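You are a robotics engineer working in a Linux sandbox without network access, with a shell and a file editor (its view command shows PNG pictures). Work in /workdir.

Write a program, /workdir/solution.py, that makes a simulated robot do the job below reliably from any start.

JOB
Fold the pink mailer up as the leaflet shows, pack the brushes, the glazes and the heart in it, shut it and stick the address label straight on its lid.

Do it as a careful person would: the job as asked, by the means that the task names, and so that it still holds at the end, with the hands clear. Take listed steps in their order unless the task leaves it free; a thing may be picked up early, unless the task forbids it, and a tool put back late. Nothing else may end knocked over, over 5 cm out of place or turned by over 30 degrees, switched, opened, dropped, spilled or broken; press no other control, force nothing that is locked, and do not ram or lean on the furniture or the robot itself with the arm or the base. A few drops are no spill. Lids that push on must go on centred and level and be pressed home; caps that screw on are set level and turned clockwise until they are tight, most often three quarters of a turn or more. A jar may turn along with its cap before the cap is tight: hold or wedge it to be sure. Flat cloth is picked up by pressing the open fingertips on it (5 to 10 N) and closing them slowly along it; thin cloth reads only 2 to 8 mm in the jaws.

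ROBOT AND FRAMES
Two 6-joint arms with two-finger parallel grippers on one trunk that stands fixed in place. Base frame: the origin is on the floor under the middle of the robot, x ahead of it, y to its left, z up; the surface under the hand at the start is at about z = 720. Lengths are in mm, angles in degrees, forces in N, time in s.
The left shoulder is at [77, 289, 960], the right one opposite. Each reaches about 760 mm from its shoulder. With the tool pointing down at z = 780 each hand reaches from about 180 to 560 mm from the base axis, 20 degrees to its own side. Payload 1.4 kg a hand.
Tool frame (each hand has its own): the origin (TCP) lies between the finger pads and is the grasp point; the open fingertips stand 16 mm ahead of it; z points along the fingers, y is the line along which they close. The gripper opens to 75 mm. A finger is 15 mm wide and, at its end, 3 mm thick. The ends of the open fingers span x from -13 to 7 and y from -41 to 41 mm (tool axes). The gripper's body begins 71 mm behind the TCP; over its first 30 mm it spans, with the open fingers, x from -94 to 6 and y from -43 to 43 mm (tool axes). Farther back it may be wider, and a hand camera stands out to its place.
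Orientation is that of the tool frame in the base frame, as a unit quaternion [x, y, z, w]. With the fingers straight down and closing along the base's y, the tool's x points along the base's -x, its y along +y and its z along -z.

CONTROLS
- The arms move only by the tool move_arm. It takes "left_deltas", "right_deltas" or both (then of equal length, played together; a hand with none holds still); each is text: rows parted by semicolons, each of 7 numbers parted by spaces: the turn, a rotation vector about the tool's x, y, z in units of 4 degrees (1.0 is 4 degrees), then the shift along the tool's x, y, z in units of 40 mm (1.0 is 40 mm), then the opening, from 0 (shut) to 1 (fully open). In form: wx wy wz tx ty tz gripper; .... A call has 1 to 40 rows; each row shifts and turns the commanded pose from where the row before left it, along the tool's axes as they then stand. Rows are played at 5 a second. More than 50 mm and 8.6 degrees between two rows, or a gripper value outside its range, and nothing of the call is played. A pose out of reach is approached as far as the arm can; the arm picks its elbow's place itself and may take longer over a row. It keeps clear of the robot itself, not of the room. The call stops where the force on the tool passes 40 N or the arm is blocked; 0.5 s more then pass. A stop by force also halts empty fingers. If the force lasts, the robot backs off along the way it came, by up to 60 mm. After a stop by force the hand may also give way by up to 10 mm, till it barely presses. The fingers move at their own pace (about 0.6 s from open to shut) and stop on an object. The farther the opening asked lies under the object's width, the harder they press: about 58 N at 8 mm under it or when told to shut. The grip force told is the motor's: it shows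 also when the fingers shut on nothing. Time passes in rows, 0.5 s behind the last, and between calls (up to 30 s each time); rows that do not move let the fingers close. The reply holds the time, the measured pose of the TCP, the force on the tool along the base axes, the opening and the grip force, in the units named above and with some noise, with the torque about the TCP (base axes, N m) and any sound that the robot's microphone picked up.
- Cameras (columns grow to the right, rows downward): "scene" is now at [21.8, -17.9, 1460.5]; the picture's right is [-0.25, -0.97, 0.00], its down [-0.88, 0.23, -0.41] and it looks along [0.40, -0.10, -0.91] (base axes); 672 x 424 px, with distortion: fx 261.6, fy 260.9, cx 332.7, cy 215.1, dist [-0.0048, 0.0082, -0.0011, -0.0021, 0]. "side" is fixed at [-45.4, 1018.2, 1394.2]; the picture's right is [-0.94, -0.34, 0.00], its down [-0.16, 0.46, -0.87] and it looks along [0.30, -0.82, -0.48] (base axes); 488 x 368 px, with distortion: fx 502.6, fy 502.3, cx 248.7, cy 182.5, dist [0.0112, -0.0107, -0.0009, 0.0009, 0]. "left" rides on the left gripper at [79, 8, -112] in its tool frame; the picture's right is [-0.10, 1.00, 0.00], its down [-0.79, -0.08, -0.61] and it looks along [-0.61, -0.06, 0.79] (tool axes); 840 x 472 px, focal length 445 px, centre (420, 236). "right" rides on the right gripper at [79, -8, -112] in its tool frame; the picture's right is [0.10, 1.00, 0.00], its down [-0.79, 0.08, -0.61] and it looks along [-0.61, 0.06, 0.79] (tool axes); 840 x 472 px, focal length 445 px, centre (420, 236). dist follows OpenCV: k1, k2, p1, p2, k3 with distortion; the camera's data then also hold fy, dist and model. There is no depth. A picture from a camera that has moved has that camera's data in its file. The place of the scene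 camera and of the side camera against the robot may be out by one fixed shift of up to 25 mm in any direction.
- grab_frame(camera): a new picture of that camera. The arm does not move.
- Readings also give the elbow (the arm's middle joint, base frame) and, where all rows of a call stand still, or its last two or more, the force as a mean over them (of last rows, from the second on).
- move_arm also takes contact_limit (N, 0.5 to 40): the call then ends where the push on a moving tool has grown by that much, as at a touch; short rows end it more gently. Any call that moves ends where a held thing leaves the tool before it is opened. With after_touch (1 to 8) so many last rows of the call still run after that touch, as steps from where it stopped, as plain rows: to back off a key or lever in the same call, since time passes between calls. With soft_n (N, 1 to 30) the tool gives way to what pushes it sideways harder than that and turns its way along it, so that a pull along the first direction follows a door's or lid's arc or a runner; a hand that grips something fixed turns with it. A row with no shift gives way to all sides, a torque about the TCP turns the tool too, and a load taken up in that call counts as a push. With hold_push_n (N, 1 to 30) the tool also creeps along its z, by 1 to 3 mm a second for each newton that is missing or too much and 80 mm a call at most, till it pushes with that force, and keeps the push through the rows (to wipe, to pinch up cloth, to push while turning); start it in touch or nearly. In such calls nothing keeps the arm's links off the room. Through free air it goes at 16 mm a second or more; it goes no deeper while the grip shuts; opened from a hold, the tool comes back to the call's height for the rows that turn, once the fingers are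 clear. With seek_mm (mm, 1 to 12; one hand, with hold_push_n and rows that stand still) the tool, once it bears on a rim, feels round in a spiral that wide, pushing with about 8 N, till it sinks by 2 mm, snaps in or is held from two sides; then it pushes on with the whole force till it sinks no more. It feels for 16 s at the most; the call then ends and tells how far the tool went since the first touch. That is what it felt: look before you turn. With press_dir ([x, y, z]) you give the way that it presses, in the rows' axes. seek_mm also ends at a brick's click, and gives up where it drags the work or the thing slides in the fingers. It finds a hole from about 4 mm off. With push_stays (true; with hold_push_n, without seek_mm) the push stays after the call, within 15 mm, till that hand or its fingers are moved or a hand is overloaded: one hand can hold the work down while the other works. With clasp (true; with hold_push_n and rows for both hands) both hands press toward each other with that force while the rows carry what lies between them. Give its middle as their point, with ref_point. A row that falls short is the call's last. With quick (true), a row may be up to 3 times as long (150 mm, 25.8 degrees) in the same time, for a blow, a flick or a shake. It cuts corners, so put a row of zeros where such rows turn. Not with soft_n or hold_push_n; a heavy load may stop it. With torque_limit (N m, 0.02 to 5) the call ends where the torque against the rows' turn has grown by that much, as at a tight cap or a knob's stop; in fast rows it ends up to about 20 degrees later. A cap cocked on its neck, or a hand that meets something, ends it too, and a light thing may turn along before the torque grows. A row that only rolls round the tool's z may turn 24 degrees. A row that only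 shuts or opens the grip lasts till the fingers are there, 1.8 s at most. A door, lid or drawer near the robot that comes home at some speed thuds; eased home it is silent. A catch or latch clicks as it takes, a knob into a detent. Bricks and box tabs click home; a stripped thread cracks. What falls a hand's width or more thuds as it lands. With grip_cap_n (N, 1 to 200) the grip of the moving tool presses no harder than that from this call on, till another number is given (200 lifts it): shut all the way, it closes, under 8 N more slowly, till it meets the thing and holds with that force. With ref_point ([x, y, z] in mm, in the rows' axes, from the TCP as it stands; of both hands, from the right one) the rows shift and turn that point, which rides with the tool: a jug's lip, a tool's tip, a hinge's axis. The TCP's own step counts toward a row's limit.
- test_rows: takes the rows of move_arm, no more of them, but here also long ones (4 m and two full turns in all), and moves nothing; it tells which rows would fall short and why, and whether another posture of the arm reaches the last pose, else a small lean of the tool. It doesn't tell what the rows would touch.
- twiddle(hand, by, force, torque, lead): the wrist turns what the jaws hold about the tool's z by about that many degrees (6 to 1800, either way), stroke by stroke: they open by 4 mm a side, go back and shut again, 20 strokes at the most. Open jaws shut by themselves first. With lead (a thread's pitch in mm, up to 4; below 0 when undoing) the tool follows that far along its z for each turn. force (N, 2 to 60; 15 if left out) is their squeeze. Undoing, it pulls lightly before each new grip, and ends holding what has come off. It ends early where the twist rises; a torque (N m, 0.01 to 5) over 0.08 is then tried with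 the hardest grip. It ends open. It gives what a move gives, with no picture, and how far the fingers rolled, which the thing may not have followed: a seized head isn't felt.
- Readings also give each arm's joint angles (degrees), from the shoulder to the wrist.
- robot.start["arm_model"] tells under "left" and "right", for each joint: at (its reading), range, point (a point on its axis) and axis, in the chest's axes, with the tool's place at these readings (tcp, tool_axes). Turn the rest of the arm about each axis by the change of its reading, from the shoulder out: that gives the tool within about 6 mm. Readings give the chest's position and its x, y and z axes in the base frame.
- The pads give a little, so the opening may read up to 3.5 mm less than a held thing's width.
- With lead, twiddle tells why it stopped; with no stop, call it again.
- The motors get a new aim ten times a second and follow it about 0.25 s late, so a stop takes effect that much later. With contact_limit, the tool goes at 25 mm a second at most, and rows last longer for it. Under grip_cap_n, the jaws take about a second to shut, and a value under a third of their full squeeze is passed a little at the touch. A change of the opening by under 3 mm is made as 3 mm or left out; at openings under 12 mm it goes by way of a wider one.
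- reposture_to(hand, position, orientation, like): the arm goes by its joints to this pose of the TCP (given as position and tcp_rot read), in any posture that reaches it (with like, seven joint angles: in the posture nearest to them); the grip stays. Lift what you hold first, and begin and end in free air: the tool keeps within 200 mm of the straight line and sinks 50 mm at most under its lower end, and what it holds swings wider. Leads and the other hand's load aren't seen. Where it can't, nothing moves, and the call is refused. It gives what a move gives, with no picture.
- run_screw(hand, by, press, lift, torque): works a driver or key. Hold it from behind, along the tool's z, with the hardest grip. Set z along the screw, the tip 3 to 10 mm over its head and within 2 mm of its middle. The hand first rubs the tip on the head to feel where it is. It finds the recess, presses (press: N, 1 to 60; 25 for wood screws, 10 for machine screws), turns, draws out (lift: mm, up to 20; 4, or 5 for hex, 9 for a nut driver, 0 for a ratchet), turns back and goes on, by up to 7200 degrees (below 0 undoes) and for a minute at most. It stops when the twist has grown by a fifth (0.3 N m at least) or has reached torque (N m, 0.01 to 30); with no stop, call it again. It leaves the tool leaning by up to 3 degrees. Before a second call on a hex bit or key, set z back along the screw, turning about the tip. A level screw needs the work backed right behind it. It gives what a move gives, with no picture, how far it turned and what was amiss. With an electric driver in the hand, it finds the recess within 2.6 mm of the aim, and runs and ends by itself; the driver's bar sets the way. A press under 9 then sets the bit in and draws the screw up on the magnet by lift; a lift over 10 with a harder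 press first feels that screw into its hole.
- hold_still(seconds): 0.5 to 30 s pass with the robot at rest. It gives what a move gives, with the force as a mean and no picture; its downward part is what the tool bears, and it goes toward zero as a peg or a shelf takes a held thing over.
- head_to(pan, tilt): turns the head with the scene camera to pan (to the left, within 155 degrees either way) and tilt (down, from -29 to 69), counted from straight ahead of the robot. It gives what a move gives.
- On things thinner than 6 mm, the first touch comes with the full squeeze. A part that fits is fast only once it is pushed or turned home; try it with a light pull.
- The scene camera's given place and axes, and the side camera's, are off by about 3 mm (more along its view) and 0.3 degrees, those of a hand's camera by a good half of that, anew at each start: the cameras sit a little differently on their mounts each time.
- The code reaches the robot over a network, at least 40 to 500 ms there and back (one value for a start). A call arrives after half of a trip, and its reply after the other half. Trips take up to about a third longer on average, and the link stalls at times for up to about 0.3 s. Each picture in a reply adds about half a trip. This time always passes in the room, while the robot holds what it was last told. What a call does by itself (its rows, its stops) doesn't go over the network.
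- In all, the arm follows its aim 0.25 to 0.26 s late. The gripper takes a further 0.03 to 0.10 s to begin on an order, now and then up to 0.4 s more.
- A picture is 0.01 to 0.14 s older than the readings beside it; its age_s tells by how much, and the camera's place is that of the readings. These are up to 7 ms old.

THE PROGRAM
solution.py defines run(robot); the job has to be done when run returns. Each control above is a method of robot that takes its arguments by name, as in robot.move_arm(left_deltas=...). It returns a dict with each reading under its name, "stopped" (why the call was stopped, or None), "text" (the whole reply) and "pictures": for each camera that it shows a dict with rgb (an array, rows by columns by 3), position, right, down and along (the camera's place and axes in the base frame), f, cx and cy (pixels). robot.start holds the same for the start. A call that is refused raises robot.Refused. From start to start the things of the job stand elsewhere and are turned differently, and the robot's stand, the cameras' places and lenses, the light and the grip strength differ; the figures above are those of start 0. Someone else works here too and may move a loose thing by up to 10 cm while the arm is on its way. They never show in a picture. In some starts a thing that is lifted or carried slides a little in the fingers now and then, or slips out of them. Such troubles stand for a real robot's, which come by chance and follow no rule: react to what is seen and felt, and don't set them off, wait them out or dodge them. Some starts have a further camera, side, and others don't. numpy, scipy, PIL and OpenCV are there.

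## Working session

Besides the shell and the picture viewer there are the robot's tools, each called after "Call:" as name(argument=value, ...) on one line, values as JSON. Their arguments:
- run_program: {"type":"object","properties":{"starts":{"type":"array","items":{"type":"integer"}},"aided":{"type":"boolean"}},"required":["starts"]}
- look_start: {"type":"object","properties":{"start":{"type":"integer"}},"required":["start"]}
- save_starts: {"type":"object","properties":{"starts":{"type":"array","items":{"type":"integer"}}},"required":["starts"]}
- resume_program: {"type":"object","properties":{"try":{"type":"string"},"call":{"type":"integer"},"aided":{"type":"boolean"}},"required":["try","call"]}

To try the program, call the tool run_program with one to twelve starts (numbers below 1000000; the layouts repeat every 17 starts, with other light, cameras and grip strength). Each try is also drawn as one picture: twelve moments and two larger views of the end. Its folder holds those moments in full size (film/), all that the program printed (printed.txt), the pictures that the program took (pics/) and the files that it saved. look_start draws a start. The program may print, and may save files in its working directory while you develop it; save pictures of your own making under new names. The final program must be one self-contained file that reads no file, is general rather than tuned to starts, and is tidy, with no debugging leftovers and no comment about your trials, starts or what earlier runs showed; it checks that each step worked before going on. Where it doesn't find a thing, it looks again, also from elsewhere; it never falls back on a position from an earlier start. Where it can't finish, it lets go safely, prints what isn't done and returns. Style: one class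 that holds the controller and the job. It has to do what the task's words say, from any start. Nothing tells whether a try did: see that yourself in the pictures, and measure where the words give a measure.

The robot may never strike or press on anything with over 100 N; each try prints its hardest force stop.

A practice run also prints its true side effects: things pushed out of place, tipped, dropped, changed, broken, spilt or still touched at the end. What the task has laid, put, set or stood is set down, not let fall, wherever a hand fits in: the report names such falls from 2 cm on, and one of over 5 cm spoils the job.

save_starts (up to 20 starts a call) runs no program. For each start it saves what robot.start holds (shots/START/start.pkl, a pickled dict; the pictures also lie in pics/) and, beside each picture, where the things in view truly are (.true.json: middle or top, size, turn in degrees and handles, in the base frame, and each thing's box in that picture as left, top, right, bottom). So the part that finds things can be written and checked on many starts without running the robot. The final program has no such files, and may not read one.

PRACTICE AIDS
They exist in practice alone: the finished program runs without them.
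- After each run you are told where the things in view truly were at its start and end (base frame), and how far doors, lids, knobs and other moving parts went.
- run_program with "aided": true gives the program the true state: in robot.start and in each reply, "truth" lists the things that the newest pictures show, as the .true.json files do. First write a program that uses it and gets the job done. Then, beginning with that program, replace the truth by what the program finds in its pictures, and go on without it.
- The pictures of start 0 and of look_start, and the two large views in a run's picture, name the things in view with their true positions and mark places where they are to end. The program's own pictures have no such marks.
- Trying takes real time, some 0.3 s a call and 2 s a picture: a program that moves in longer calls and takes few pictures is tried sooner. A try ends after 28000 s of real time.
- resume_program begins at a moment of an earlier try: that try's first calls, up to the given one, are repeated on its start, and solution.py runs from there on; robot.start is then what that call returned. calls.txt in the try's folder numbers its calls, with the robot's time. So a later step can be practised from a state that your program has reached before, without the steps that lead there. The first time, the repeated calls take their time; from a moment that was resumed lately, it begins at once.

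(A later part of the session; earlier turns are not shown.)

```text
start 84: the program ran to its end; ended at 1833 s after 739 calls; force stops 0; side effects: none; picture: runs/090_start84/film.png
truly, at the start (base frame, mm): pink mailer middle [450.0, -142.0, 721.0], turned -107.0 degrees; brushes middle [433.0, 204.0, 738.0], turned 123.0 degrees; pink mailer inside top [454.0, -143.0, 723.0], turned -107.0 degrees; glazes middle [494.0, 247.0, 739.0], turned 128.0 degrees; heart middle [544.0, 308.0, 738.0], turned 119.0 degrees; address label middle [414.0, -475.0, 795.0], turned -96.0 degrees; label feeder middle [459.0, -480.0, 757.0], turned -96.0 degrees; pink mailer right inner wall middle [391.0, -332.0, 721.0], turned to 0.0 degrees (shut 90.0, open 0.0); pink mailer right wall top middle [401.0, -299.0, 721.0], turned to -0.0 degrees (shut 90.0, open 0.0); pink mailer right front ear middle [329.0, -231.0, 721.0], turned to -0.0 degrees (shut 90.0, open 0.0); pink mailer right outer wall middle [412.0, -266.0, 721.0], turned to -0.0 degrees (shut 90.0, open 0.0); goods board middle [494.0, 247.0, 725.0], turned 125.0 degrees; pink mailer right back ear middle [499.0, -284.0, 721.0], turned to 0.0 degrees (shut 90.0, open 0.0)
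truly, at the end (base frame, mm): pink mailer middle [409.0, -32.0, 721.0], turned -89.0 degrees; brushes middle [452.0, -29.0, 731.0], turned 92.0 degrees; pink mailer inside top [413.0, -32.0, 723.0], turned -89.0 degrees; glazes middle [425.0, -31.0, 732.0], turned 92.0 degrees; heart middle [387.0, -34.0, 731.0], turned 93.0 degrees; address label middle [414.0, -53.0, 784.0], turned -88.0 degrees; label feeder middle [459.0, -480.0, 757.0], turned -96.0 degrees; goods board middle [494.0, 247.0, 725.0], turned 126.0 degrees; pink mailer right wall top middle [411.0, -128.0, 785.0], turned to 90.3 degrees (shut 90.0, open 0.0); pink mailer right front ear middle [378.0, -128.0, 752.0], turned to 89.6 degrees (shut 90.0, open 0.0); pink mailer right outer wall middle [411.0, -131.0, 753.0], turned to 89.6 degrees (shut 90.0, open 0.0); pink mailer right inner wall middle [411.0, -124.0, 753.0], turned to 89.1 degrees (shut 90.0, open 0.0); pink mailer right lid wing middle [411.0, -119.0, 759.0], turned to 91.8 degrees (shut 90.0, open 0.0); pink mailer right back ear middle [443.0, -127.0, 751.0], turned to 89.8 degrees (shut 90.0, open 0.0)
truly, parts that move: pink mailer right inner wall turns from 90 (shut) to 0 (open) degrees: 0 at the start, 0 to 108.3 on the way, 89.1 at the end; pink mailer right wall top turns from 90 (shut) to 0 (open) degrees: -0 at the start, -0.3 to 97.9 on the way, 90.3 at the end; pink mailer right front ear turns from 90 (shut) to 0 (open) degrees: -0 at the start, -6.4 to 160.5 on the way, 89.6 at the end; pink mailer right outer wall turns from 90 (shut) to 0 (open) degrees: -0 at the start, -0.1 to 90.5 on the way, 89.6 at the end; pink mailer right back ear turns from 90 (shut) to 0 (open) degrees: 0 at the start, 0 to 172 on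 the way, 89.8 at the end; pink mailer right lid wing turns from 90 (shut) to 0 (open) degrees: 0 at the start, 0 to 154.3 on the way, 91.8 at the end; pink mailer front wall turns from 90 (shut) to 0 (open) degrees: 0 at the start, 0 to 139 on the way, 89.2 at the end; pink mailer left outer wall turns from 90 (shut) to 0 (open) degrees: -0 at the start, -0.3 to 91.8 on the way, 89.6 at the end
Trying again: there is no clear way for the left hand.
The mailer is folded, packed, shut and labelled.

start 85: the program ran to its end; ended at 1872 s after 771 calls; force stops 1, the hardest at 40 N; side effects: none; picture: runs/090_start85/film.png
truly, at the start (base frame, mm): pink mailer middle [275.0, -116.0, 721.0], turned -119.0 degrees; brushes middle [275.0, 272.0, 738.0], turned 68.0 degrees; pink mailer inside top [278.0, -118.0, 723.0], turned -119.0 degrees; glazes middle [346.0, 246.0, 739.0], turned 73.0 degrees; heart middle [424.0, 240.0, 738.0], turned 64.0 degrees; address label middle [350.0, -489.0, 795.0], turned -108.0 degrees; pink mailer lid middle [432.0, -202.0, 721.0], turned to 0.0 degrees (shut 90.0, open 0.0); pink mailer back wall middle [354.0, -160.0, 721.0], turned to -0.0 degrees (shut 90.0, open 0.0); pink mailer right lid wing middle [380.0, -299.0, 721.0], turned to 0.0 degrees (shut 90.0, open 0.0); pink mailer left inner wall middle [370.0, 59.0, 721.0], turned to 0.0 degrees (shut 90.0, open 0.0); goods board middle [346.0, 246.0, 725.0], turned 70.0 degrees; pink mailer right back ear middle [295.0, -265.0, 721.0], turned to 0.0 degrees (shut 90.0, open 0.0); pink mailer left wall top middle [354.0, 29.0, 721.0], turned to -0.0 degrees (shut 90.0, open 0.0); pink mailer tuck flap middle [507.0, -243.0, 721.0], turned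 to 0.0 degrees (shut 90.0, open 0.0); pink mailer left outer wall middle [337.0, -2.0, 721.0], turned to -0.0 degrees (shut 90.0, open 0.0); pink mailer left lid wing middle [486.0, -106.0, 721.0], turned to 0.0 degrees (shut 90.0, open 0.0)
truly, at the end (base frame, mm): pink mailer middle [399.0, -54.0, 721.0], turned -90.0 degrees; brushes middle [442.0, -52.0, 731.0], turned -90.0 degrees; pink mailer inside top [403.0, -54.0, 723.0], turned -90.0 degrees; glazes middle [415.0, -51.0, 732.0], turned -90.0 degrees; heart middle [377.0, -54.0, 731.0], turned 89.0 degrees; address label middle [400.0, -78.0, 784.0], turned -90.0 degrees; label feeder middle [393.0, -503.0, 757.0], turned -108.0 degrees; goods board middle [346.0, 246.0, 725.0], turned 70.0 degrees; pink mailer right wall top middle [399.0, -149.0, 784.0], turned to 91.7 degrees (shut 90.0, open 0.0); pink mailer right outer wall middle [399.0, -152.0, 753.0], turned to 89.6 degrees (shut 90.0, open 0.0); pink mailer right inner wall middle [399.0, -145.0, 753.0], turned to 87.7 degrees (shut 90.0, open 0.0); pink mailer right lid wing middle [400.0, -139.0, 759.0], turned to 93.3 degrees (shut 90.0, open 0.0); pink mailer right back ear middle [431.0, -149.0, 751.0], turned to 89.6 degrees (shut 90.0, open 0.0); order tray middle [630.0, 730.0, 915.0], turned -90.0 degrees
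truly, parts that move: pink mailer lid turns from 90 (shut) to 0 (open) degrees: 0 at the start, -60.6 to 91.2 on the way, 91.2 at the end; pink mailer back wall turns from 90 (shut) to 0 (open) degrees: -0 at the start, -0.2 to 91.2 on the way, 91.1 at the end; pink mailer right lid wing turns from 90 (shut) to 0 (open) degrees: 0 at the start, 0 to 156.9 on the way, 93.3 at the end; pink mailer left inner wall turns from 90 (shut) to 0 (open) degrees: 0 at the start, 0 to 111.3 on the way, 90.2 at the end; pink mailer right back ear turns from 90 (shut) to 0 (open) degrees: 0 at the start, 0 to 172 on the way, 89.6 at the end; pink mailer left wall top turns from 90 (shut) to 0 (open) degrees: -0 at the start, -4.9 to 89.8 on the way, 89.1 at the end; pink mailer tuck flap turns from 90 (shut) to 0 (open) degrees: 0 at the start, -1.3 to 141.2 on the way, 88.4 at the end; pink mailer left outer wall turns from 90 (shut) to 0 (open) degrees: -0 at the start, -0.2 to 91.6 on the way, 89.6 at the end
Trying again: an arm was stopped: stopped in row 16 (left hand): the force on the tool passed its limit at 40 N (the readings are from after the stop); the commanded pose is now the measured one.
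The mailer is folded, packed, shut and labelled.

start 86: the program ran to its end; ended at 1889 s after 809 calls; force stops 1, the hardest at 40 N; side effects: none; picture: runs/090_start86/film.png
truly, at the start (base frame, mm): pink mailer middle [447.0, -172.0, 721.0], turned -75.0 degrees; brushes middle [489.0, 202.0, 738.0], turned 85.0 degrees; pink mailer inside top [451.0, -171.0, 723.0], turned -75.0 degrees; glazes middle [564.0, 199.0, 739.0], turned 90.0 degrees; heart middle [641.0, 215.0, 738.0], turned 81.0 degrees; address label middle [478.0, -503.0, 795.0], turned -128.0 degrees; pink mailer front wall middle [360.0, -195.0, 721.0], turned to 0.0 degrees (shut 90.0, open 0.0); pink mailer left front ear middle [330.0, -78.0, 721.0], turned to -0.0 degrees (shut 90.0, open 0.0); pink mailer right front ear middle [393.0, -312.0, 721.0], turned to -0.0 degrees (shut 90.0, open 0.0); pink mailer left outer wall middle [414.0, -46.0, 721.0], turned to -0.0 degrees (shut 90.0, open 0.0); pink mailer right outer wall middle [481.0, -297.0, 721.0], turned to -0.0 degrees (shut 90.0, open 0.0); pink mailer left wall top middle [405.0, -13.0, 721.0], turned to -0.0 degrees (shut 90.0, open 0.0); pink mailer right wall top middle [490.0, -331.0, 721.0], turned to -0.0 degrees (shut 90.0, open 0.0); pink mailer back wall middle [535.0, -148.0, 721.0], turned to -0.0 degrees (shut 90.0, open 0.0); pink mailer left inner wall middle [396.0, 20.0, 721.0], turned to 0.0 degrees (shut 90.0, open 0.0); pink mailer right inner wall middle [499.0, -364.0, 721.0], turned to 0.0 degrees (shut 90.0, open 0.0)
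truly, at the end (base frame, mm): pink mailer middle [426.0, 5.0, 721.0], turned -93.0 degrees; brushes middle [469.0, 3.0, 731.0], turned 87.0 degrees; pink mailer inside top [430.0, 4.0, 723.0], turned -93.0 degrees; glazes middle [442.0, 5.0, 732.0], turned 87.0 degrees; heart middle [404.0, 8.0, 731.0], turned 86.0 degrees; address label middle [426.0, -20.0, 784.0], turned -92.0 degrees; label feeder middle [514.0, -530.0, 757.0], turned -128.0 degrees; pink mailer left wall top middle [431.0, 100.0, 784.0], turned to 91.0 degrees (shut 90.0, open 0.0); pink mailer left front ear middle [398.0, 101.0, 752.0], turned to 89.5 degrees (shut 90.0, open 0.0)
truly, parts that move: pink mailer front wall turns from 90 (shut) to 0 (open) degrees: 0 at the start, 0 to 137.9 on the way, 89.2 at the end; pink mailer left front ear turns from 90 (shut) to 0 (open) degrees: -0 at the start, -4.6 to 160.9 on the way, 89.5 at the end; pink mailer right front ear turns from 90 (shut) to 0 (open) degrees: -0 at the start, -4.6 to 161.8 on the way, 89.6 at the end; pink mailer left outer wall turns from 90 (shut) to 0 (open) degrees: -0 at the start, -0.1 to 91.4 on the way, 89.6 at the end; pink mailer right outer wall turns from 90 (shut) to 0 (open) degrees: -0 at the start, -0.1 to 90.5 on the way, 89.6 at the end; pink mailer left wall top turns from 90 (shut) to 0 (open) degrees: -0 at the start, -5.2 to 91.3 on the way, 91 at the end; pink mailer right wall top turns from 90 (shut) to 0 (open) degrees: -0 at the start, -0.3 to 96.4 on the way, 89.6 at the end; pink mailer back wall turns from 90 (shut) to 0 (open) degrees: -0 at the start, -0.3 to 91.2 on the way, 91.2 at the end
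Trying again: there is no place on the table that leaves room for the hands.
The mailer is folded, packed, shut and labelled.

start 87: the program ran to its end; ended at 1555 s after 680 calls; force stops 0; side effects: none; picture: runs/090_start87/film.png
truly, at the start (base frame, mm): pink mailer middle [322.0, -22.0, 721.0], turned -79.0 degrees; brushes middle [518.0, 296.0, 738.0], turned -175.0 degrees; pink mailer inside top [326.0, -21.0, 723.0], turned -79.0 degrees; glazes middle [509.0, 371.0, 739.0], turned -170.0 degrees; heart middle [480.0, 444.0, 738.0], turned -179.0 degrees; address label middle [347.0, -413.0, 795.0], turned -90.0 degrees; pink mailer front wall middle [234.0, -38.0, 721.0], turned to 0.0 degrees (shut 90.0, open 0.0); pink mailer left front ear middle [213.0, 81.0, 721.0], turned to -0.0 degrees (shut 90.0, open 0.0); pink mailer right front ear middle [257.0, -157.0, 721.0], turned to -0.0 degrees (shut 90.0, open 0.0); pink mailer left outer wall middle [299.0, 106.0, 721.0], turned to -0.0 degrees (shut 90.0, open 0.0); pink mailer right outer wall middle [346.0, -150.0, 721.0], turned to -0.0 degrees (shut 90.0, open 0.0); pink mailer back wall middle [412.0, -5.0, 721.0], turned to -0.0 degrees (shut 90.0, open 0.0); pink mailer left wall top middle [292.0, 140.0, 721.0], turned to -0.0 degrees (shut 90.0, open 0.0); pink mailer right wall top middle [353.0, -184.0, 721.0], turned to -0.0 degrees (shut 90.0, open 0.0); pink mailer left back ear middle [388.0, 114.0, 721.0], turned to 0.0 degrees (shut 90.0, open 0.0); pink mailer right back ear middle [432.0, -125.0, 721.0], turned to 0.0 degrees (shut 90.0, open 0.0)
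truly, at the end (base frame, mm): pink mailer middle [420.0, -21.0, 721.0], turned -89.0 degrees; brushes middle [463.0, -19.0, 731.0], turned 91.0 degrees; pink mailer inside top [424.0, -21.0, 723.0], turned -89.0 degrees; glazes middle [436.0, -20.0, 732.0], turned 91.0 degrees; heart middle [399.0, -21.0, 731.0], turned 89.0 degrees; address label middle [422.0, -44.0, 784.0], turned -89.0 degrees; label feeder middle [393.0, -413.0, 757.0], turned -90.0 degrees; goods board middle [509.0, 371.0, 725.0], turned -173.0 degrees; pink mailer right wall top middle [421.0, -116.0, 784.0], turned to 93.7 degrees (shut 90.0, open 0.0); pink mailer right front ear middle [388.0, -116.0, 752.0], turned to 89.9 degrees (shut 90.0, open 0.0); pink mailer right outer wall middle [421.0, -120.0, 753.0], turned to 89.6 degrees (shut 90.0, open 0.0); pink mailer right inner wall middle [421.0, -112.0, 753.0], turned to 85.7 degrees (shut 90.0, open 0.0); pink mailer right lid wing middle [421.0, -106.0, 759.0], turned to 95.0 degrees (shut 90.0, open 0.0)
truly, parts that move: pink mailer front wall turns from 90 (shut) to 0 (open) degrees: 0 at the start, 0 to 139 on the way, 89.2 at the end; pink mailer left front ear turns from 90 (shut) to 0 (open) degrees: -0 at the start, -6.4 to 162.1 on the way, 89.5 at the end; pink mailer right front ear turns from 90 (shut) to 0 (open) degrees: -0 at the start, -6.4 to 160.5 on the way, 89.9 at the end; pink mailer left outer wall turns from 90 (shut) to 0 (open) degrees: -0 at the start, -0.4 to 92 on the way, 89.6 at the end; pink mailer right outer wall turns from 90 (shut) to 0 (open) degrees: -0 at the start, -0.1 to 90.5 on the way, 89.6 at the end; pink mailer back wall turns from 90 (shut) to 0 (open) degrees: -0 at the start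, -0.1 to 91.2 on the way, 91.2 at the end; pink mailer left wall top turns from 90 (shut) to 0 (open) degrees: -0 at the start, -4.4 to 90.2 on the way, 84.7 at the end; pink mailer right wall top turns from 90 (shut) to 0 (open) degrees: -0 at the start, -0.1 to 94.3 on the way, 93.7 at the end
The mailer is folded, packed, shut and labelled.

start 88: the program ran to its end; ended at 2271 s after 934 calls; force stops 0; side effects: none; picture: runs/090_start88/film.png
truly, at the start (base frame, mm): pink mailer middle [310.0, -84.0, 721.0], turned -59.0 degrees; brushes middle [257.0, 235.0, 738.0], turned 176.0 degrees; pink mailer inside top [314.0, -82.0, 723.0], turned -59.0 degrees; glazes middle [261.0, 310.0, 739.0], turned -179.0 degrees; heart middle [244.0, 387.0, 738.0], turned 172.0 degrees; address label middle [289.0, -422.0, 795.0], turned -89.0 degrees; pink mailer front wall middle [233.0, -131.0, 721.0], turned to 0.0 degrees (shut 90.0, open 0.0); pink mailer left front ear middle [171.0, -27.0, 721.0], turned to -0.0 degrees (shut 90.0, open 0.0); pink mailer left outer wall middle [243.0, 27.0, 721.0], turned to -0.0 degrees (shut 90.0, open 0.0); pink mailer back wall middle [388.0, -37.0, 721.0], turned to -0.0 degrees (shut 90.0, open 0.0); pink mailer right front ear middle [297.0, -234.0, 721.0], turned to -0.0 degrees (shut 90.0, open 0.0); pink mailer left wall top middle [225.0, 57.0, 721.0], turned to -0.0 degrees (shut 90.0, open 0.0); pink mailer right outer wall middle [378.0, -195.0, 721.0], turned to -0.0 degrees (shut 90.0, open 0.0); pink mailer left back ear middle [323.0, 66.0, 721.0], turned to 0.0 degrees (shut 90.0, open 0.0); pink mailer left inner wall middle [207.0, 86.0, 721.0], turned to 0.0 degrees (shut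 90.0, open 0.0); goods board middle [261.0, 310.0, 725.0], turned 178.0 degrees
truly, at the end (base frame, mm): pink mailer middle [435.0, -61.0, 721.0], turned -91.0 degrees; brushes middle [478.0, -60.0, 731.0], turned -91.0 degrees; pink mailer inside top [439.0, -61.0, 723.0], turned -91.0 degrees; glazes middle [451.0, -59.0, 732.0], turned -91.0 degrees; heart middle [414.0, -62.0, 731.0], turned 87.0 degrees; address label middle [435.0, -95.0, 784.0], turned -91.0 degrees; label feeder middle [334.0, -421.0, 757.0], turned -89.0 degrees; goods board middle [261.0, 310.0, 725.0], turned 178.0 degrees; pink mailer right wall top middle [433.0, -156.0, 784.0], turned to 90.8 degrees (shut 90.0, open 0.0); pink mailer right front ear middle [400.0, -156.0, 752.0], turned to 89.6 degrees (shut 90.0, open 0.0); pink mailer right outer wall middle [433.0, -160.0, 753.0], turned to 89.6 degrees (shut 90.0, open 0.0); pink mailer right inner wall middle [434.0, -153.0, 753.0], turned to 88.5 degrees (shut 90.0, open 0.0); pink mailer right lid wing middle [434.0, -147.0, 759.0], turned to 92.9 degrees (shut 90.0, open 0.0); pink mailer right back ear middle [466.0, -157.0, 751.0], turned to 89.8 degrees (shut 90.0, open 0.0); order tray middle [630.0, 780.0, 915.0], turned -90.0 degrees
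truly, parts that move: pink mailer front wall turns from 90 (shut) to 0 (open) degrees: 0 at the start, 0 to 138.8 on the way, 89.2 at the end; pink mailer left front ear turns from 90 (shut) to 0 (open) degrees: -0 at the start, -6.1 to 160.8 on the way, 89.5 at the end; pink mailer left outer wall turns from 90 (shut) to 0 (open) degrees: -0 at the start, -0.6 to 92 on the way, 89.6 at the end; pink mailer back wall turns from 90 (shut) to 0 (open) degrees: -0 at the start, -0.5 to 91.2 on the way, 91.2 at the end; pink mailer right front ear turns from 90 (shut) to 0 (open) degrees: -0 at the start, -6.1 to 152.7 on the way, 89.6 at the end; pink mailer left wall top turns from 90 (shut) to 0 (open) degrees: -0 at the start, -4.9 to 87.4 on the way, 80.9 at the end; pink mailer right outer wall turns from 90 (shut) to 0 (open) degrees: -0 at the start, -0.1 to 90.4 on the way, 89.6 at the end; pink mailer left back ear turns from 90 (shut) to 0 (open) degrees: 0 at the start, 0 to 172 on the way, 89.5 at the end
Trying again: the front does not come off the table.
The mailer is folded, packed, shut and labelled.

start 89: the program ran to its end; ended at 721 s after 227 calls; force stops 0; side effects: none; picture: runs/090_start89/film.png
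truly, at the start (base frame, mm): pink mailer middle [225.0, 38.0, 721.0], turned -92.0 degrees; brushes middle [341.0, 430.0, 738.0], turned -91.0 degrees; pink mailer inside top [228.0, 38.0, 723.0], turned -92.0 degrees; glazes middle [266.0, 429.0, 739.0], turned -86.0 degrees; heart middle [191.0, 407.0, 738.0], turned -95.0 degrees; address label middle [285.0, -314.0, 795.0], turned -108.0 degrees; goods board middle [266.0, 429.0, 725.0], turned -89.0 degrees; pink mailer back wall middle [315.0, 34.0, 721.0], turned to -0.0 degrees (shut 90.0, open 0.0); pink mailer left back ear middle [319.0, 155.0, 721.0], turned to 0.0 degrees (shut 90.0, open 0.0); pink mailer lid middle [404.0, 30.0, 721.0], turned to 0.0 degrees (shut 90.0, open 0.0); pink mailer right back ear middle [308.0, -87.0, 721.0], turned to -0.0 degrees (shut 90.0, open 0.0); pink mailer left outer wall middle [230.0, 168.0, 721.0], turned to -0.0 degrees (shut 90.0, open 0.0); pink mailer right outer wall middle [219.0, -92.0, 721.0], turned to -0.0 degrees (shut 90.0, open 0.0); pink mailer front wall middle [134.0, 42.0, 721.0], turned to 0.0 degrees (shut 90.0, open 0.0); pink mailer left lid wing middle [409.0, 141.0, 721.0], turned to 0.0 degrees (shut 90.0, open 0.0); pink mailer right lid wing middle [400.0, -80.0, 721.0], turned to 0.0 degrees (shut 90.0, open 0.0)
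truly, at the end (base frame, mm): pink mailer middle [396.0, -26.0, 722.0], turned -132.0 degrees; brushes middle [341.0, 430.0, 738.0], turned -91.0 degrees; pink mailer inside top [399.0, -28.0, 723.0], turned -132.0 degrees; glazes middle [266.0, 429.0, 739.0], turned -86.0 degrees; heart middle [191.0, 407.0, 738.0], turned -95.0 degrees; address label middle [285.0, -314.0, 795.0], turned -108.0 degrees; goods board middle [266.0, 429.0, 725.0], turned -89.0 degrees; label feeder middle [328.0, -328.0, 757.0], turned -108.0 degrees; pink mailer right lid wing middle [457.0, -228.0, 722.0], turned to 0.6 degrees (shut 90.0, open 0.0); pink mailer right inner wall middle [263.0, -174.0, 722.0], turned to 0.0 degrees (shut 90.0, open 0.0); pink mailer right back ear middle [401.0, -154.0, 748.0], turned to 96.5 degrees (shut 90.0, open 0.0); pink mailer right wall top middle [286.0, -149.0, 722.0], turned to 0.1 degrees (shut 90.0, open 0.0); pink mailer right outer wall middle [309.0, -123.0, 721.0], turned to -0.0 degrees (shut 90.0, open 0.0)
truly, parts that move: pink mailer back wall turns from 90 (shut) to 0 (open) degrees: -0 at the start, -0.2 to 0.6 on the way, 0 at the end; pink mailer left back ear turns from 90 (shut) to 0 (open) degrees: 0 at the start, 0 to 172 on the way, 97.9 at the end; pink mailer lid turns from 90 (shut) to 0 (open) degrees: 0 at the start, 0 to 0.4 on the way, -0 at the end; pink mailer right back ear turns from 90 (shut) to 0 (open) degrees: -0 at the start, -0 to 172 on the way, 96.5 at the end; pink mailer left outer wall turns from 90 (shut) to 0 (open) degrees: -0 at the start, -0 to 0.2 on the way, -0 at the end; pink mailer right outer wall turns from 90 (shut) to 0 (open) degrees: -0 at the start, -0 to 0.5 on the way, -0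 at the end; pink mailer front wall turns from 90 (shut) to 0 (open) degrees: 0 at the start, 0 to 139.5 on the way, 83.3 at the end; pink mailer left lid wing turns from 90 (shut) to 0 (open) degrees: 0 at the start, 0 to 0.2 on the way, 0.1 at the end
Trying again: there is no place on the table that leaves room for the hands.
Trying again: there is no place on the table that leaves room for the hands.
Trying again: there is no place on the table that leaves room for the hands.
Trying again: there is no place on the table that leaves room for the hands.
Trying again: there is no place on the table that leaves room for the hands.
Stopped: bending the front ear by 80 degrees did not work. Not done: fold the mailer, pack the goods, shut the lid, stick the label on

start 90: the program ran to its end; ended at 2113 s after 791 calls; force stops 0; side effects: none; picture: runs/090_start90/film.png
truly, at the start (base frame, mm): pink mailer middle [440.0, -172.0, 721.0], turned -94.0 degrees; brushes middle [573.0, 357.0, 738.0], turned 55.0 degrees; pink mailer inside top [444.0, -172.0, 723.0], turned -94.0 degrees; glazes middle [636.0, 316.0, 739.0], turned 60.0 degrees; heart middle [711.0, 291.0, 738.0], turned 51.0 degrees; address label middle [547.0, -490.0, 795.0], turned -121.0 degrees; pink mailer right inner wall middle [426.0, -370.0, 721.0], turned to 0.0 degrees (shut 90.0, open 0.0); pink mailer right front ear middle [342.0, -286.0, 721.0], turned to -0.0 degrees (shut 90.0, open 0.0); pink mailer right wall top middle [428.0, -336.0, 721.0], turned to 0.0 degrees (shut 90.0, open 0.0); pink mailer right outer wall middle [431.0, -301.0, 721.0], turned to -0.0 degrees (shut 90.0, open 0.0); label feeder middle [585.0, -513.0, 757.0], turned -121.0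 degrees; pink mailer right back ear middle [520.0, -299.0, 721.0], turned to 0.0 degrees (shut 90.0, open 0.0); pink mailer front wall middle [350.0, -165.0, 721.0], turned to 0.0 degrees (shut 90.0, open 0.0); goods board middle [636.0, 316.0, 725.0], turned 57.0 degrees
truly, at the end (base frame, mm): pink mailer middle [412.0, -34.0, 721.0], turned -91.0 degrees; brushes middle [455.0, -30.0, 731.0], turned -91.0 degrees; pink mailer inside top [416.0, -34.0, 723.0], turned -91.0 degrees; glazes middle [428.0, -25.0, 732.0], turned -91.0 degrees; heart middle [390.0, -35.0, 731.0], turned 88.0 degrees; address label middle [413.0, -58.0, 784.0], turned -91.0 degrees; label feeder middle [586.0, -514.0, 757.0], turned -121.0 degrees; pink mailer right wall top middle [409.0, -129.0, 784.0], turned to 93.0 degrees (shut 90.0, open 0.0); pink mailer right front ear middle [376.0, -128.0, 752.0], turned to 89.8 degrees (shut 90.0, open 0.0); pink mailer right outer wall middle [409.0, -132.0, 753.0], turned to 89.6 degrees (shut 90.0, open 0.0); pink mailer right inner wall middle [410.0, -125.0, 753.0], turned to 86.4 degrees (shut 90.0, open 0.0); pink mailer right lid wing middle [410.0, -120.0, 759.0], turned to 91.3 degrees (shut 90.0, open 0.0); pink mailer right back ear middle [442.0, -129.0, 751.0], turned to 90.0 degrees (shut 90.0, open 0.0)
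truly, parts that move: pink mailer right inner wall turns from 90 (shut) to 0 (open) degrees: 0 at the start, 0 to 106.4 on the way, 86.4 at the end; pink mailer right front ear turns from 90 (shut) to 0 (open) degrees: -0 at the start, -3.8 to 162 on the way, 89.8 at the end; pink mailer right wall top turns from 90 (shut) to 0 (open) degrees: 0 at the start, -0.6 to 93.3 on the way, 93 at the end; pink mailer right outer wall turns from 90 (shut) to 0 (open) degrees: -0 at the start, -0 to 90.5 on the way, 89.6 at the end; pink mailer right back ear turns from 90 (shut) to 0 (open) degrees: 0 at the start, 0 to 172 on the way, 90 at the end; pink mailer front wall turns from 90 (shut) to 0 (open) degrees: 0 at the start, 0 to 137.3 on the way, 89.2 at the end; pink mailer right lid wing turns from 90 (shut) to 0 (open) degrees: 0 at the start, 0 to 153.3 on the way, 91.3 at the end; pink mailer left outer wall turns from 90 (shut) to 0 (open) degrees: -0 at the start, -3.8 to 91.8 on the way, 89.6 at the end
Trying again: there is no clear way for the left hand.
The mailer is folded, packed, shut and labelled.

start 91: the program ran to its end; ended at 1164 s after 413 calls; force stops 1, the hardest at 40 N; side effects: none; picture: runs/090_start91/film.png
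truly, at the start (base frame, mm): pink mailer middle [389.0, -146.0, 721.0], turned -160.0 degrees; brushes middle [417.0, 277.0, 738.0], turned -109.0 degrees; pink mailer inside top [391.0, -150.0, 723.0], turned -160.0 degrees; glazes middle [345.0, 299.0, 739.0], turned -104.0 degrees; heart middle [267.0, 301.0, 738.0], turned -113.0 degrees; address label middle [388.0, -496.0, 795.0], turned -112.0 degrees; pink mailer back wall middle [420.0, -231.0, 721.0], turned to -0.0 degrees (shut 90.0, open 0.0); pink mailer right outer wall middle [267.0, -190.0, 721.0], turned to -0.0 degrees (shut 90.0, open 0.0); pink mailer front wall middle [358.0, -61.0, 721.0], turned to 0.0 degrees (shut 90.0, open 0.0); goods board middle [345.0, 299.0, 725.0], turned -107.0 degrees; pink mailer right back ear middle [306.0, -271.0, 721.0], turned to 0.0 degrees (shut 90.0, open 0.0); pink mailer right front ear middle [245.0, -104.0, 721.0], turned to -0.0 degrees (shut 90.0, open 0.0); pink mailer right wall top middle [234.0, -202.0, 721.0], turned to -0.0 degrees (shut 90.0, open 0.0); pink mailer left outer wall middle [511.0, -101.0, 721.0], turned to -0.0 degrees (shut 90.0, open 0.0); pink mailer right inner wall middle [202.0, -214.0, 721.0], turned to -0.0 degrees (shut 90.0, open 0.0); pink mailer left back ear middle [534.0, -188.0, 721.0], turned to 0.0 degrees (shut 90.0, open 0.0)
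truly, at the end (base frame, mm): pink mailer middle [388.0, -68.0, 759.0], turned -103.0 degrees; brushes middle [417.0, 277.0, 738.0], turned -109.0 degrees; pink mailer inside top [392.0, -69.0, 758.0], turned -103.0 degrees; glazes middle [345.0, 299.0, 739.0], turned -104.0 degrees; heart middle [267.0, 301.0, 738.0], turned -113.0 degrees; address label middle [388.0, -496.0, 795.0], turned -112.0 degrees; label feeder middle [430.0, -513.0, 757.0], turned -112.0 degrees; pink mailer right inner wall middle [350.0, -262.0, 767.0], turned to 17.3 degrees (shut 90.0, open 0.0); goods board middle [345.0, 299.0, 725.0], turned -107.0 degrees; pink mailer right wall top middle [351.0, -229.0, 759.0], turned to -0.2 degrees (shut 90.0, open 0.0); pink mailer right outer wall middle [359.0, -195.0, 759.0], turned to 0.0 degrees (shut 90.0, open 0.0); pink mailer right front ear middle [360.0, -156.0, 808.0], turned to 96.0 degrees (shut 90.0, open 0.0); pink mailer right back ear middle [441.0, -178.0, 748.0], turned to 90.0 degrees (shut 90.0, open 0.0); pink mailer right lid wing middle [526.0, -213.0, 723.0], turned to 1.1 degrees (shut 90.0, open 0.0); pink mailer front wall middle [360.0, -61.0, 823.0], turned to 82.6 degrees (shut 90.0, open 0.0)
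truly, parts that move: pink mailer back wall turns from 90 (shut) to 0 (open) degrees: -0 at the start, -0.1 to 82.2 on the way, 39.2 at the end; pink mailer right outer wall turns from 90 (shut) to 0 (open) degrees: -0 at the start, -0.1 to 1.6 on the way, 0 at the end; pink mailer front wall turns from 90 (shut) to 0 (open) degrees: 0 at the start, 0 to 138.3 on the way, 82.6 at the end; pink mailer right back ear turns from 90 (shut) to 0 (open) degrees: 0 at the start, 0 to 172 on the way, 90 at the end; pink mailer right front ear turns from 90 (shut) to 0 (open) degrees: -0 at the start, -5.2 to 162.2 on the way, 96 at the end; pink mailer right wall top turns from 90 (shut) to 0 (open) degrees: -0 at the start, -0.2 to 6 on the way, -0.2 at the end; pink mailer left outer wall turns from 90 (shut) to 0 (open) degrees: -0 at the start, -0.1 to 92.2 on the way, 50.1 at the end; pink mailer right inner wall turns from 90 (shut) to 0 (open) degrees: -0 at the start, -0 to 40.2 on the way, 17.3 at the end
Trying again: the tabs of the left wall do not click.
Trying again: the right arm was stopped on its way.
Trying again: there is no place on the table that leaves room for the hands.
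Trying again: there is no place on the table that leaves room for the hands.
Trying again: there is no place on the table that leaves room for the hands.
Trying again: there is no place on the table that leaves room for the hands.
Trying again: there is no place on the table that leaves room for the hands.
Stopped: rolling the side walls did not work. Not done: fold the mailer, pack the goods, shut the lid, stick the label on

start 92: the program ran to its end; ended at 1740 s after 708 calls; force stops 0; side effects: none; picture: runs/090_start92/film.png
truly, at the start (base frame, mm): pink mailer middle [335.0, -12.0, 721.0], turned -84.0 degrees; brushes middle [452.0, 503.0, 738.0], turned 25.0 degrees; pink mailer inside top [339.0, -11.0, 723.0], turned -84.0 degrees; glazes middle [486.0, 436.0, 739.0], turned 30.0 degrees; heart middle [538.0, 377.0, 738.0], turned 21.0 degrees; address label middle [422.0, -347.0, 795.0], turned -89.0 degrees; pink mailer right outer wall middle [349.0, -141.0, 721.0], turned to -0.0 degrees (shut 90.0, open 0.0); pink mailer front wall middle [245.0, -21.0, 721.0], turned to 0.0 degrees (shut 90.0, open 0.0); pink mailer right front ear middle [259.0, -142.0, 721.0], turned to -0.0 degrees (shut 90.0, open 0.0); pink mailer right wall top middle [352.0, -176.0, 721.0], turned to 0.0 degrees (shut 90.0, open 0.0); pink mailer back wall middle [425.0, -3.0, 721.0], turned to -0.0 degrees (shut 90.0, open 0.0); pink mailer right back ear middle [436.0, -123.0, 721.0], turned to -0.0 degrees (shut 90.0, open 0.0); pink mailer right inner wall middle [356.0, -210.0, 721.0], turned to 0.0 degrees (shut 90.0, open 0.0); pink mailer left outer wall middle [322.0, 117.0, 721.0], turned to -0.0 degrees (shut 90.0, open 0.0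); pink mailer left front ear middle [234.0, 99.0, 721.0], turned to -0.0 degrees (shut 90.0, open 0.0); pink mailer lid middle [514.0, 7.0, 721.0], turned to 0.0 degrees (shut 90.0, open 0.0)
truly, at the end (base frame, mm): pink mailer middle [423.0, -15.0, 721.0], turned -89.0 degrees; brushes middle [466.0, -10.0, 731.0], turned -89.0 degrees; pink mailer inside top [427.0, -15.0, 723.0], turned -89.0 degrees; glazes middle [439.0, -11.0, 732.0], turned -89.0 degrees; heart middle [401.0, -13.0, 731.0], turned 91.0 degrees; address label middle [426.0, -37.0, 784.0], turned -89.0 degrees; label feeder middle [467.0, -346.0, 757.0], turned -89.0 degrees; goods board middle [486.0, 436.0, 725.0], turned 27.0 degrees; pink mailer right wall top middle [424.0, -110.0, 784.0], turned to 92.0 degrees (shut 90.0, open 0.0); pink mailer right front ear middle [390.0, -110.0, 752.0], turned to 89.5 degrees (shut 90.0, open 0.0); pink mailer right outer wall middle [424.0, -113.0, 753.0], turned to 89.6 degrees (shut 90.0, open 0.0); pink mailer right inner wall middle [424.0, -106.0, 753.0], turned to 87.4 degrees (shut 90.0, open 0.0)
truly, parts that move: pink mailer right outer wall turns from 90 (shut) to 0 (open) degrees: -0 at the start, -0.1 to 90.5 on the way, 89.6 at the end; pink mailer front wall turns from 90 (shut) to 0 (open) degrees: 0 at the start, 0 to 138.3 on the way, 89.2 at the end; pink mailer right front ear turns from 90 (shut) to 0 (open) degrees: -0 at the start, -5.3 to 160.1 on the way, 89.5 at the end; pink mailer right wall top turns from 90 (shut) to 0 (open) degrees: 0 at the start, 0 to 96.9 on the way, 92 at the end; pink mailer back wall turns from 90 (shut) to 0 (open) degrees: -0 at the start, -0.2 to 91.2 on the way, 91.2 at the end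; pink mailer right back ear turns from 90 (shut) to 0 (open) degrees: -0 at the start, -0 to 172 on the way, 89.6 at the end; pink mailer right inner wall turns from 90 (shut) to 0 (open) degrees: 0 at the start, 0 to 107.8 on the way, 87.4 at the end; pink mailer left outer wall turns from 90 (shut) to 0 (open) degrees: -0 at the start, -0.4 to 91.9 on the way, 89.6 at the end
The mailer is folded, packed, shut and labelled.
```

```bash
cd /workdir/runs; ls 090_start89 090_start89/pics | head -30; tail -n 30 090_start89/calls.txt | cut -c1-150
```

```text
090_start89:
calls.txt
film
film.png
pics
printed.txt
solution.py

090_start89/pics:
000_left.json
000_left.png
000_right.json
000_right.png
000_scene.json
000_scene.png
000_side.json
000_side.png
003_scene.json
003_scene.png
004_scene.json
004_scene.png
007_left.json
007_left.png
009_left.json
009_left.png
012_left.json
012_left.png
014_left.json
014_left.png
019_right.json
198 574.3 s grab_frame
199 600.4 s move_arm
200 601.1 s move_arm
201 602.1 s move_arm
202 602.9 s move_arm
203 603.0 s grab_frame
204 630.9 s move_arm
205 631.7 s move_arm
206 632.5 s move_arm
207 633.3 s move_arm
208 633.4 s grab_frame
209 659.6 s move_arm
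210 660.4 s move_arm
211 661.2 s move_arm
212 662.0 s move_arm
213 662.0 s grab_frame
214 686.1 s move_arm
215 686.9 s move_arm
216 687.6 s move_arm
217 688.5 s move_arm
218 688.5 s grab_frame
219 715.0 s move_arm
220 715.7 s move_arm
221 716.5 s move_arm
222 717.3 s move_arm
223 717.4 s grab_frame
224 718.5 s move_arm
225 719.3 s move_arm
226 720.1 s move_arm
227 720.9 s move_arm
```

View /workdir/runs/090_start89/film.png

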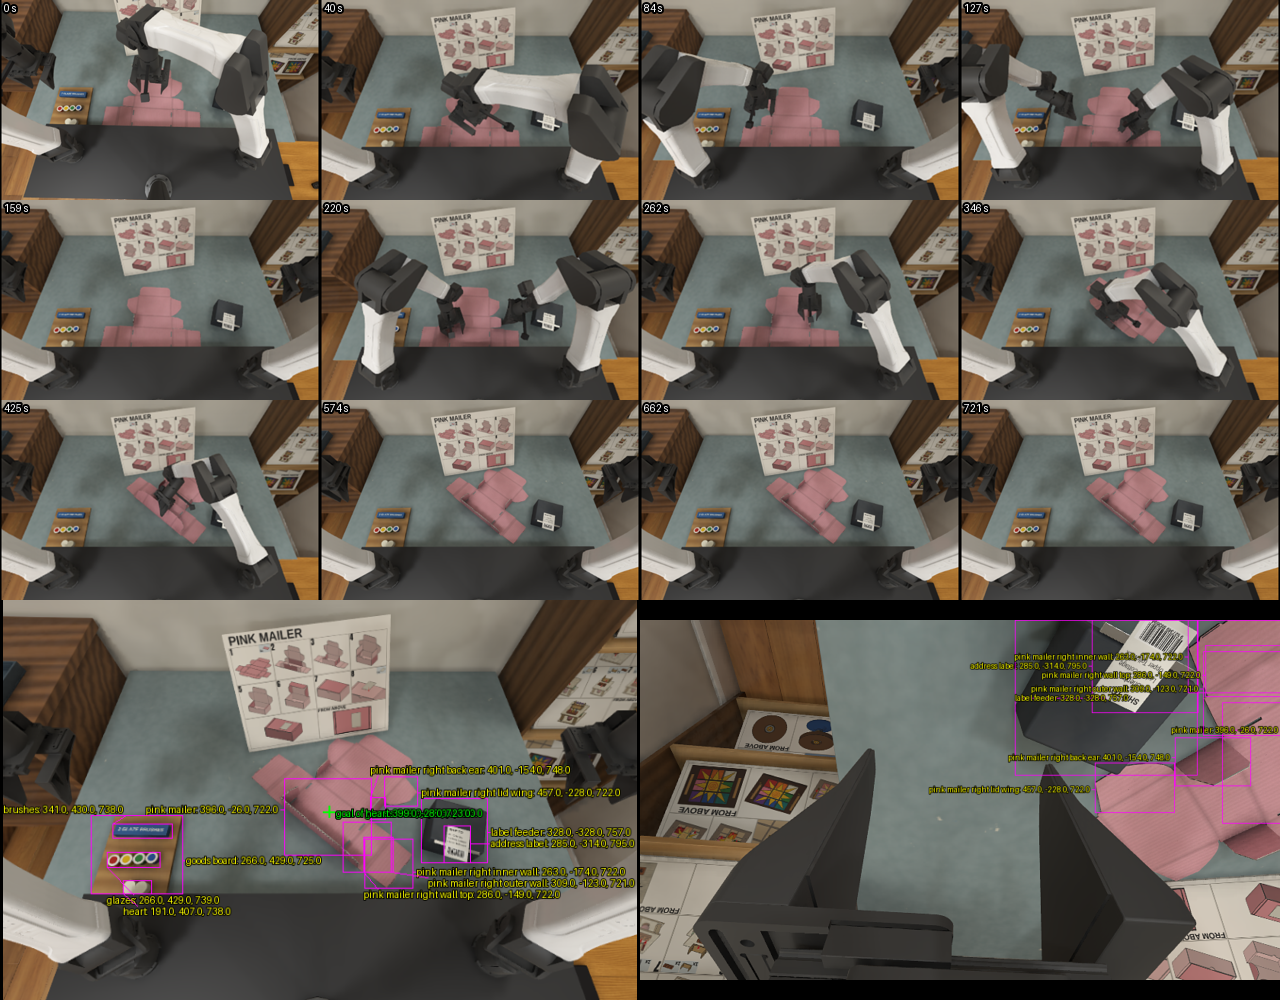

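```bash
cd /workdir/dev; sed -n 254,321p c4_plan.py; grep -n "WISH" -A14 c0_head.py | head -40; cat fake.py | head -90; cat dryall.sh
```

```text
                        continue
                self.withdraw(hand)
                self.watch()
            self.rest(hand)
        for pan in (0, 20, -20):
            self.take(self.robot.head_to(pan=pan, tilt=62))
            if self.find_things(self.watch()):
                return
        raise Failed('the goods, the label or the leaflet are not to be seen')

    # ------------------------------------------------------------ giving each step a place
    # A step is a generator: it plans, yields, and then acts. So it can be planned for any place of the mailer.

    def rehearse(self, step, place, least):
        """Plans a step as if the mailer stood at a place. Returns the room in it, or -9 if that is under `least`."""
        here, goals = self.x[BOX].copy(), {hand: arm.goal for hand, arm in self.arms.items()}
        motion, self.x[BOX], self.room, self.least = self.box(place) @ inverse(self.box()), place, 9.0, least
        try:
            if self.carrier:
                arm = self.arms[self.carrier]
                arm.goal = motion @ arm.goal
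                if np.abs(place - here).max() > 0:
                    self.choose(self.carrier, lambda _: [arm.goal], [(0, 0, 0)], [dict(opening=CARD, ignore=PANELS)])
            next(step)
            return self.room
        except Failed:
            return -9.0
        finally:
            self.x[BOX], self.least = here, 0.1
            for hand, arm in self.arms.items():
                arm.goal = goals[hand]

    def free_ways(self, hands, wish):
        """Ways along which the mailer can be slid, each with a hand; the most promising ones come first."""
        liked, scales, spots = WISHES[wish]
        here, poses = self.x[BOX].copy(), panel_poses(self.angles())
        rim = np.concatenate([apply(poses[name], RIMS[name][0][::3]) for name in PANELS])
        solids = [solid for name, solid in self.things.items() if name != 'label']

        def gap(place):
            T = self.box(place)
            return min(apply(T, [(-98, -59, 0), (98, -59, 0)])[:, 0].min() - self.edge + 8,
                       *[distance(solid, apply(T, rim)).min() for solid in solids])

        found = []
        for place in self.random.uniform((320, -260, -140), (500, 120, -45), (5000, 3)):
            for hand in hands:
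                best = liked if hand == 'left' else (*liked[:2], -180 - liked[2])
                cost = (((place - best) / scales) ** 2).sum() + (((place - here) / (300, 300, 90)) ** 2).sum()
                points = apply(self.box(place), [(SIDE[hand] * X, Y, 70) for X, Y, _, _ in spots])
                short = np.maximum([spot[2] for spot in spots] - points[:, 0], 0)
                shoulders = [self.arms[hand if spot[0] > 0 else OTHER[hand]].base for spot in spots]
                far = np.linalg.norm((points - shoulders)[:, :2], axis=1) - [spot[3] for spot in spots]
                tight = 70 - np.min([distance(solid, points) for solid in solids], 0)
                cost += (short ** 2 + np.maximum(far, 0) ** 2 + np.maximum(tight, 0) ** 2).sum() / 15 ** 2
                if wish == 'front':
                    cost += max(self.edge + 12 - apply(self.box(place), [SIDE[hand] * 55, -130, 0])[0], 0) ** 2 / 9
                found.append((cost, hand, place))
        given, narrowest = [], min(gap(here) - 1, 7)
        for _, hand, place in sorted(found, key=lambda entry: entry[0]):
            spacing = np.array([22, 40, 8]) * (1 + len(given) / 20)
            if all(hand != h or np.abs((place - p) / spacing).max() > 1 for h, p in given) and gap(place) > 9:
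                for detour in (0, 40, 80):
                    way = np.linspace(here, place, 4) - np.outer((0, 1, 1, 0), (detour, 0, 0))
                    if all(gap(passed) > narrowest for passed in np.linspace(way[:-1], way[1:], 10)[1:].reshape(-1, 3)):
                        given.append((hand, place))
                        yield hand, way
                        break
264:WISHES = {
265-    'back ear': ((400, -40, -90), (60, 110, 25), [(150, 90, 300, 500)]),
266-    'front': ((395, -40, -78), (50, 110, 25), [(40, -122, 262, 470)]),
267-    'overfold': ((385, -40, -66), (60, 110, 14), [(40, -60, 280, 500)]),
268-    'front ear': ((400, -40, -104), (60, 110, 18), [(150, -60, 290, 500)]),
269-    'side': ((400, -40, -90), (60, 110, 25), [(230, 0, 290, 470), (330, 0, 250, 999)]),
270-    'back': ((400, -40, -90), (50, 110, 25), [(95, 100, 440, 468)]),
271-    'first wall': ((400, -40, -90), (50, 110, 15), [(-95, 100, 452, 468), (95, -120, 256, 999), (330, 10, 250, 999)]),
272-    'second wall': ((410, -40, -90), (50, 110, 15), [(95, -120, 256, 999), (330, 10, 250, 999)]),
273-    'lid': ((412, -30, -90), (25, 70, 8), [(30, -130, 275, 999)]),
274-}
275-
276-# The goods: their measures (the jaws close across the width), where along their length they are gripped, and in the
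277-# tray their turn, the row in which they are set down, the row to which they are then nudged and the line to stay behind.
278-GOODS = {
"""offline stand-in robot: ideal kinematics, no physics; for syntax/planner checks"""
import pickle,json,glob,sys,time,os
exec(compile(''.join(open(f).read() for f in sorted(glob.glob('/workdir/dev/c[0-9]_*.py')))+open('/workdir/dev/harness.py').read(),'/tmp/all.py','exec'))
open('/tmp/all.py','w').write(''.join(open(f).read() for f in sorted(glob.glob('/workdir/dev/c[0-9]_*.py')))+open('/workdir/dev/harness.py').read())
class Fake:
    Refused=RuntimeError
    def __init__(s,n):
        s.start=pickle.load(open(f'/workdir/shots/{n}/start.pkl','rb')); s.r=dict(s.start); s.j=Packer(s); s.rows=0; s.width={h:0 for h in HANDS}
        s.T={h:s.j.arms[h].read for h in HANDS}; s.things={}
        for f in glob.glob(f'/workdir/shots/{n}/pics/*.true.json'):
            for t in json.load(open(f))['things']: s.things[t['name']]=t
    def move_arm(s,**k):
        n=0
        for h in HANDS:
            if h+'_deltas' in k:
                rows=k[h+'_deltas'].split(';'); n=len(rows)
                for row in rows:
                    v=np.array(row.split(),float); assert np.linalg.norm(v[:3])*4<8.6 and np.linalg.norm(v[3:6])*40<50
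                    s.T[h]=s.T[h]@pose(v[3:6]*40,turn(v[:3]*4))
                q=s.j.solve(h,s.T[h])[0]
                s.r.update({h+'_joint angles':list(np.insert(q,2,0)),h+'_position':s.T[h][:3,3],h+'_tcp_rot':Rotation.from_matrix(s.T[h][:3,:3]).as_quat(),h+'_opening':max(v[6]*75,s.width[h])})
        s.r.update(stopped=None,text='',time=s.r['time']+n*0.2+0.9); return dict(s.r)
    def hold_still(s,**k): return dict(s.r)
    def head_to(s,**k): return dict(s.r)
    def grab_frame(s,**k): return {}
class Dry(Dev):
    KEEP=False
    def shot(s,n): return None
    def realign(s,h): pass
    def settle(s,*a,**k): pass
    def track(s,c,**k): return True
    def gauge(s,*a): return False
    def misfit(s,c): return 0 if c is None else Packer.misfit(s,c)
    def heave(s,g): return True
    def overfold_front(s,h):
        g=super().overfold_front(h); next(g); yield; s.holding(h,2.5,next,g,None)
    def say(s,tag,*h):
        if tag.startswith('STEP'): log(tag,'t%d'%s.reply['time'],'cpu %d'%(time.process_time()-s.t0),s.x[:3])
    def lab(s,*a): pass
    def mark(s,n): pass
    def pry(s,g): return True
    def seat(s,h): s.clicks=2
    def miss(s,h): return np.zeros(3)
    def seek(s,cam,name,*a): s.keep(name,s.place_of(name)); return True
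    def spot_label_old(s,h):
        p=s.places['label'][:3,3]; s.look(h,p,0.25*unit((p-s.arms[h].base)*[1,1,0])-[0,0,1],(130,170,260))
    def locate(s,cam,name,frame,*a): return 1.0*(a[:2]!=(12,12)),frame
    def holding(s,h,w,f,*a):
        s.robot.r.width[h]=w
        try: return f(*a)
        finally: s.robot.r.width[h]=0
    def pinch(s,h,n,p): return s.holding(h,2.5,super().pinch,h,n,p)
    def roll(s,h):
        g=super().roll(h); next(g); yield; s.holding(h,10,next,g,None)
    def pack(s,h,n):
        g=super().pack(h,n); next(g); yield; s.holding(h,GOODS[n].width,next,g,None)
    def survey(j):
        T=j.robot.r.things; j.play({h:[j.rest_pose(h)] for h in HANDS}); t=T['pink mailer']
        j.x[:3]=*t['centre'][:2],t['yaw']
        if j.WORLD: j.things,j.places,j.edge=j.WORLD['things'],j.WORLD['places'],j.WORLD['edge']; j.x=j.WORLD['x']
def offline(n):
    j=Dry.make(Fake(n)); j.t0=time.process_time(); f=f'/workdir/dev/worlds/{n}.pkl'
    j.WORLD=pickle.load(open(f,'rb')) if os.path.exists(f) else None
    return j
def restored(ck):
    n=int(re.search(r'start(\d+)',ck)[1])%17; j=offline(n); d=pickle.load(open(ck,'rb'))[2]; j.__dict__.update(d)
    for h in HANDS: j.robot.r.T[h]=j.arms[h].command
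    LOGFILE[0]=sys.stdout; j.WHY=1
    return j
#!/bin/bash
# dryall.sh layouts...   (two at a time, in the background)
cd /workdir/dev; rm -f /tmp/dry*.txt /tmp/dryerr*
printf '%s\n' "$@" | WHY=1 OMP_NUM_THREADS=1 xargs -P2 -I{} sh -c 'timeout 500 python3 dry.py {} > /tmp/dryerr{} 2>&1'
for n in "$@"; do echo "== $n $(grep STEP /tmp/dry$n.txt | tail -1 | cut -c1-90) $(tail -1 /tmp/dry$n.txt | cut -c1-60) $(tail -n1 /tmp/dryerr$n | cut -c1-150)"; grep -E "TROUBLE" /tmp/dry$n.txt | cut -c1-150 | uniq -c | head -3; done
```

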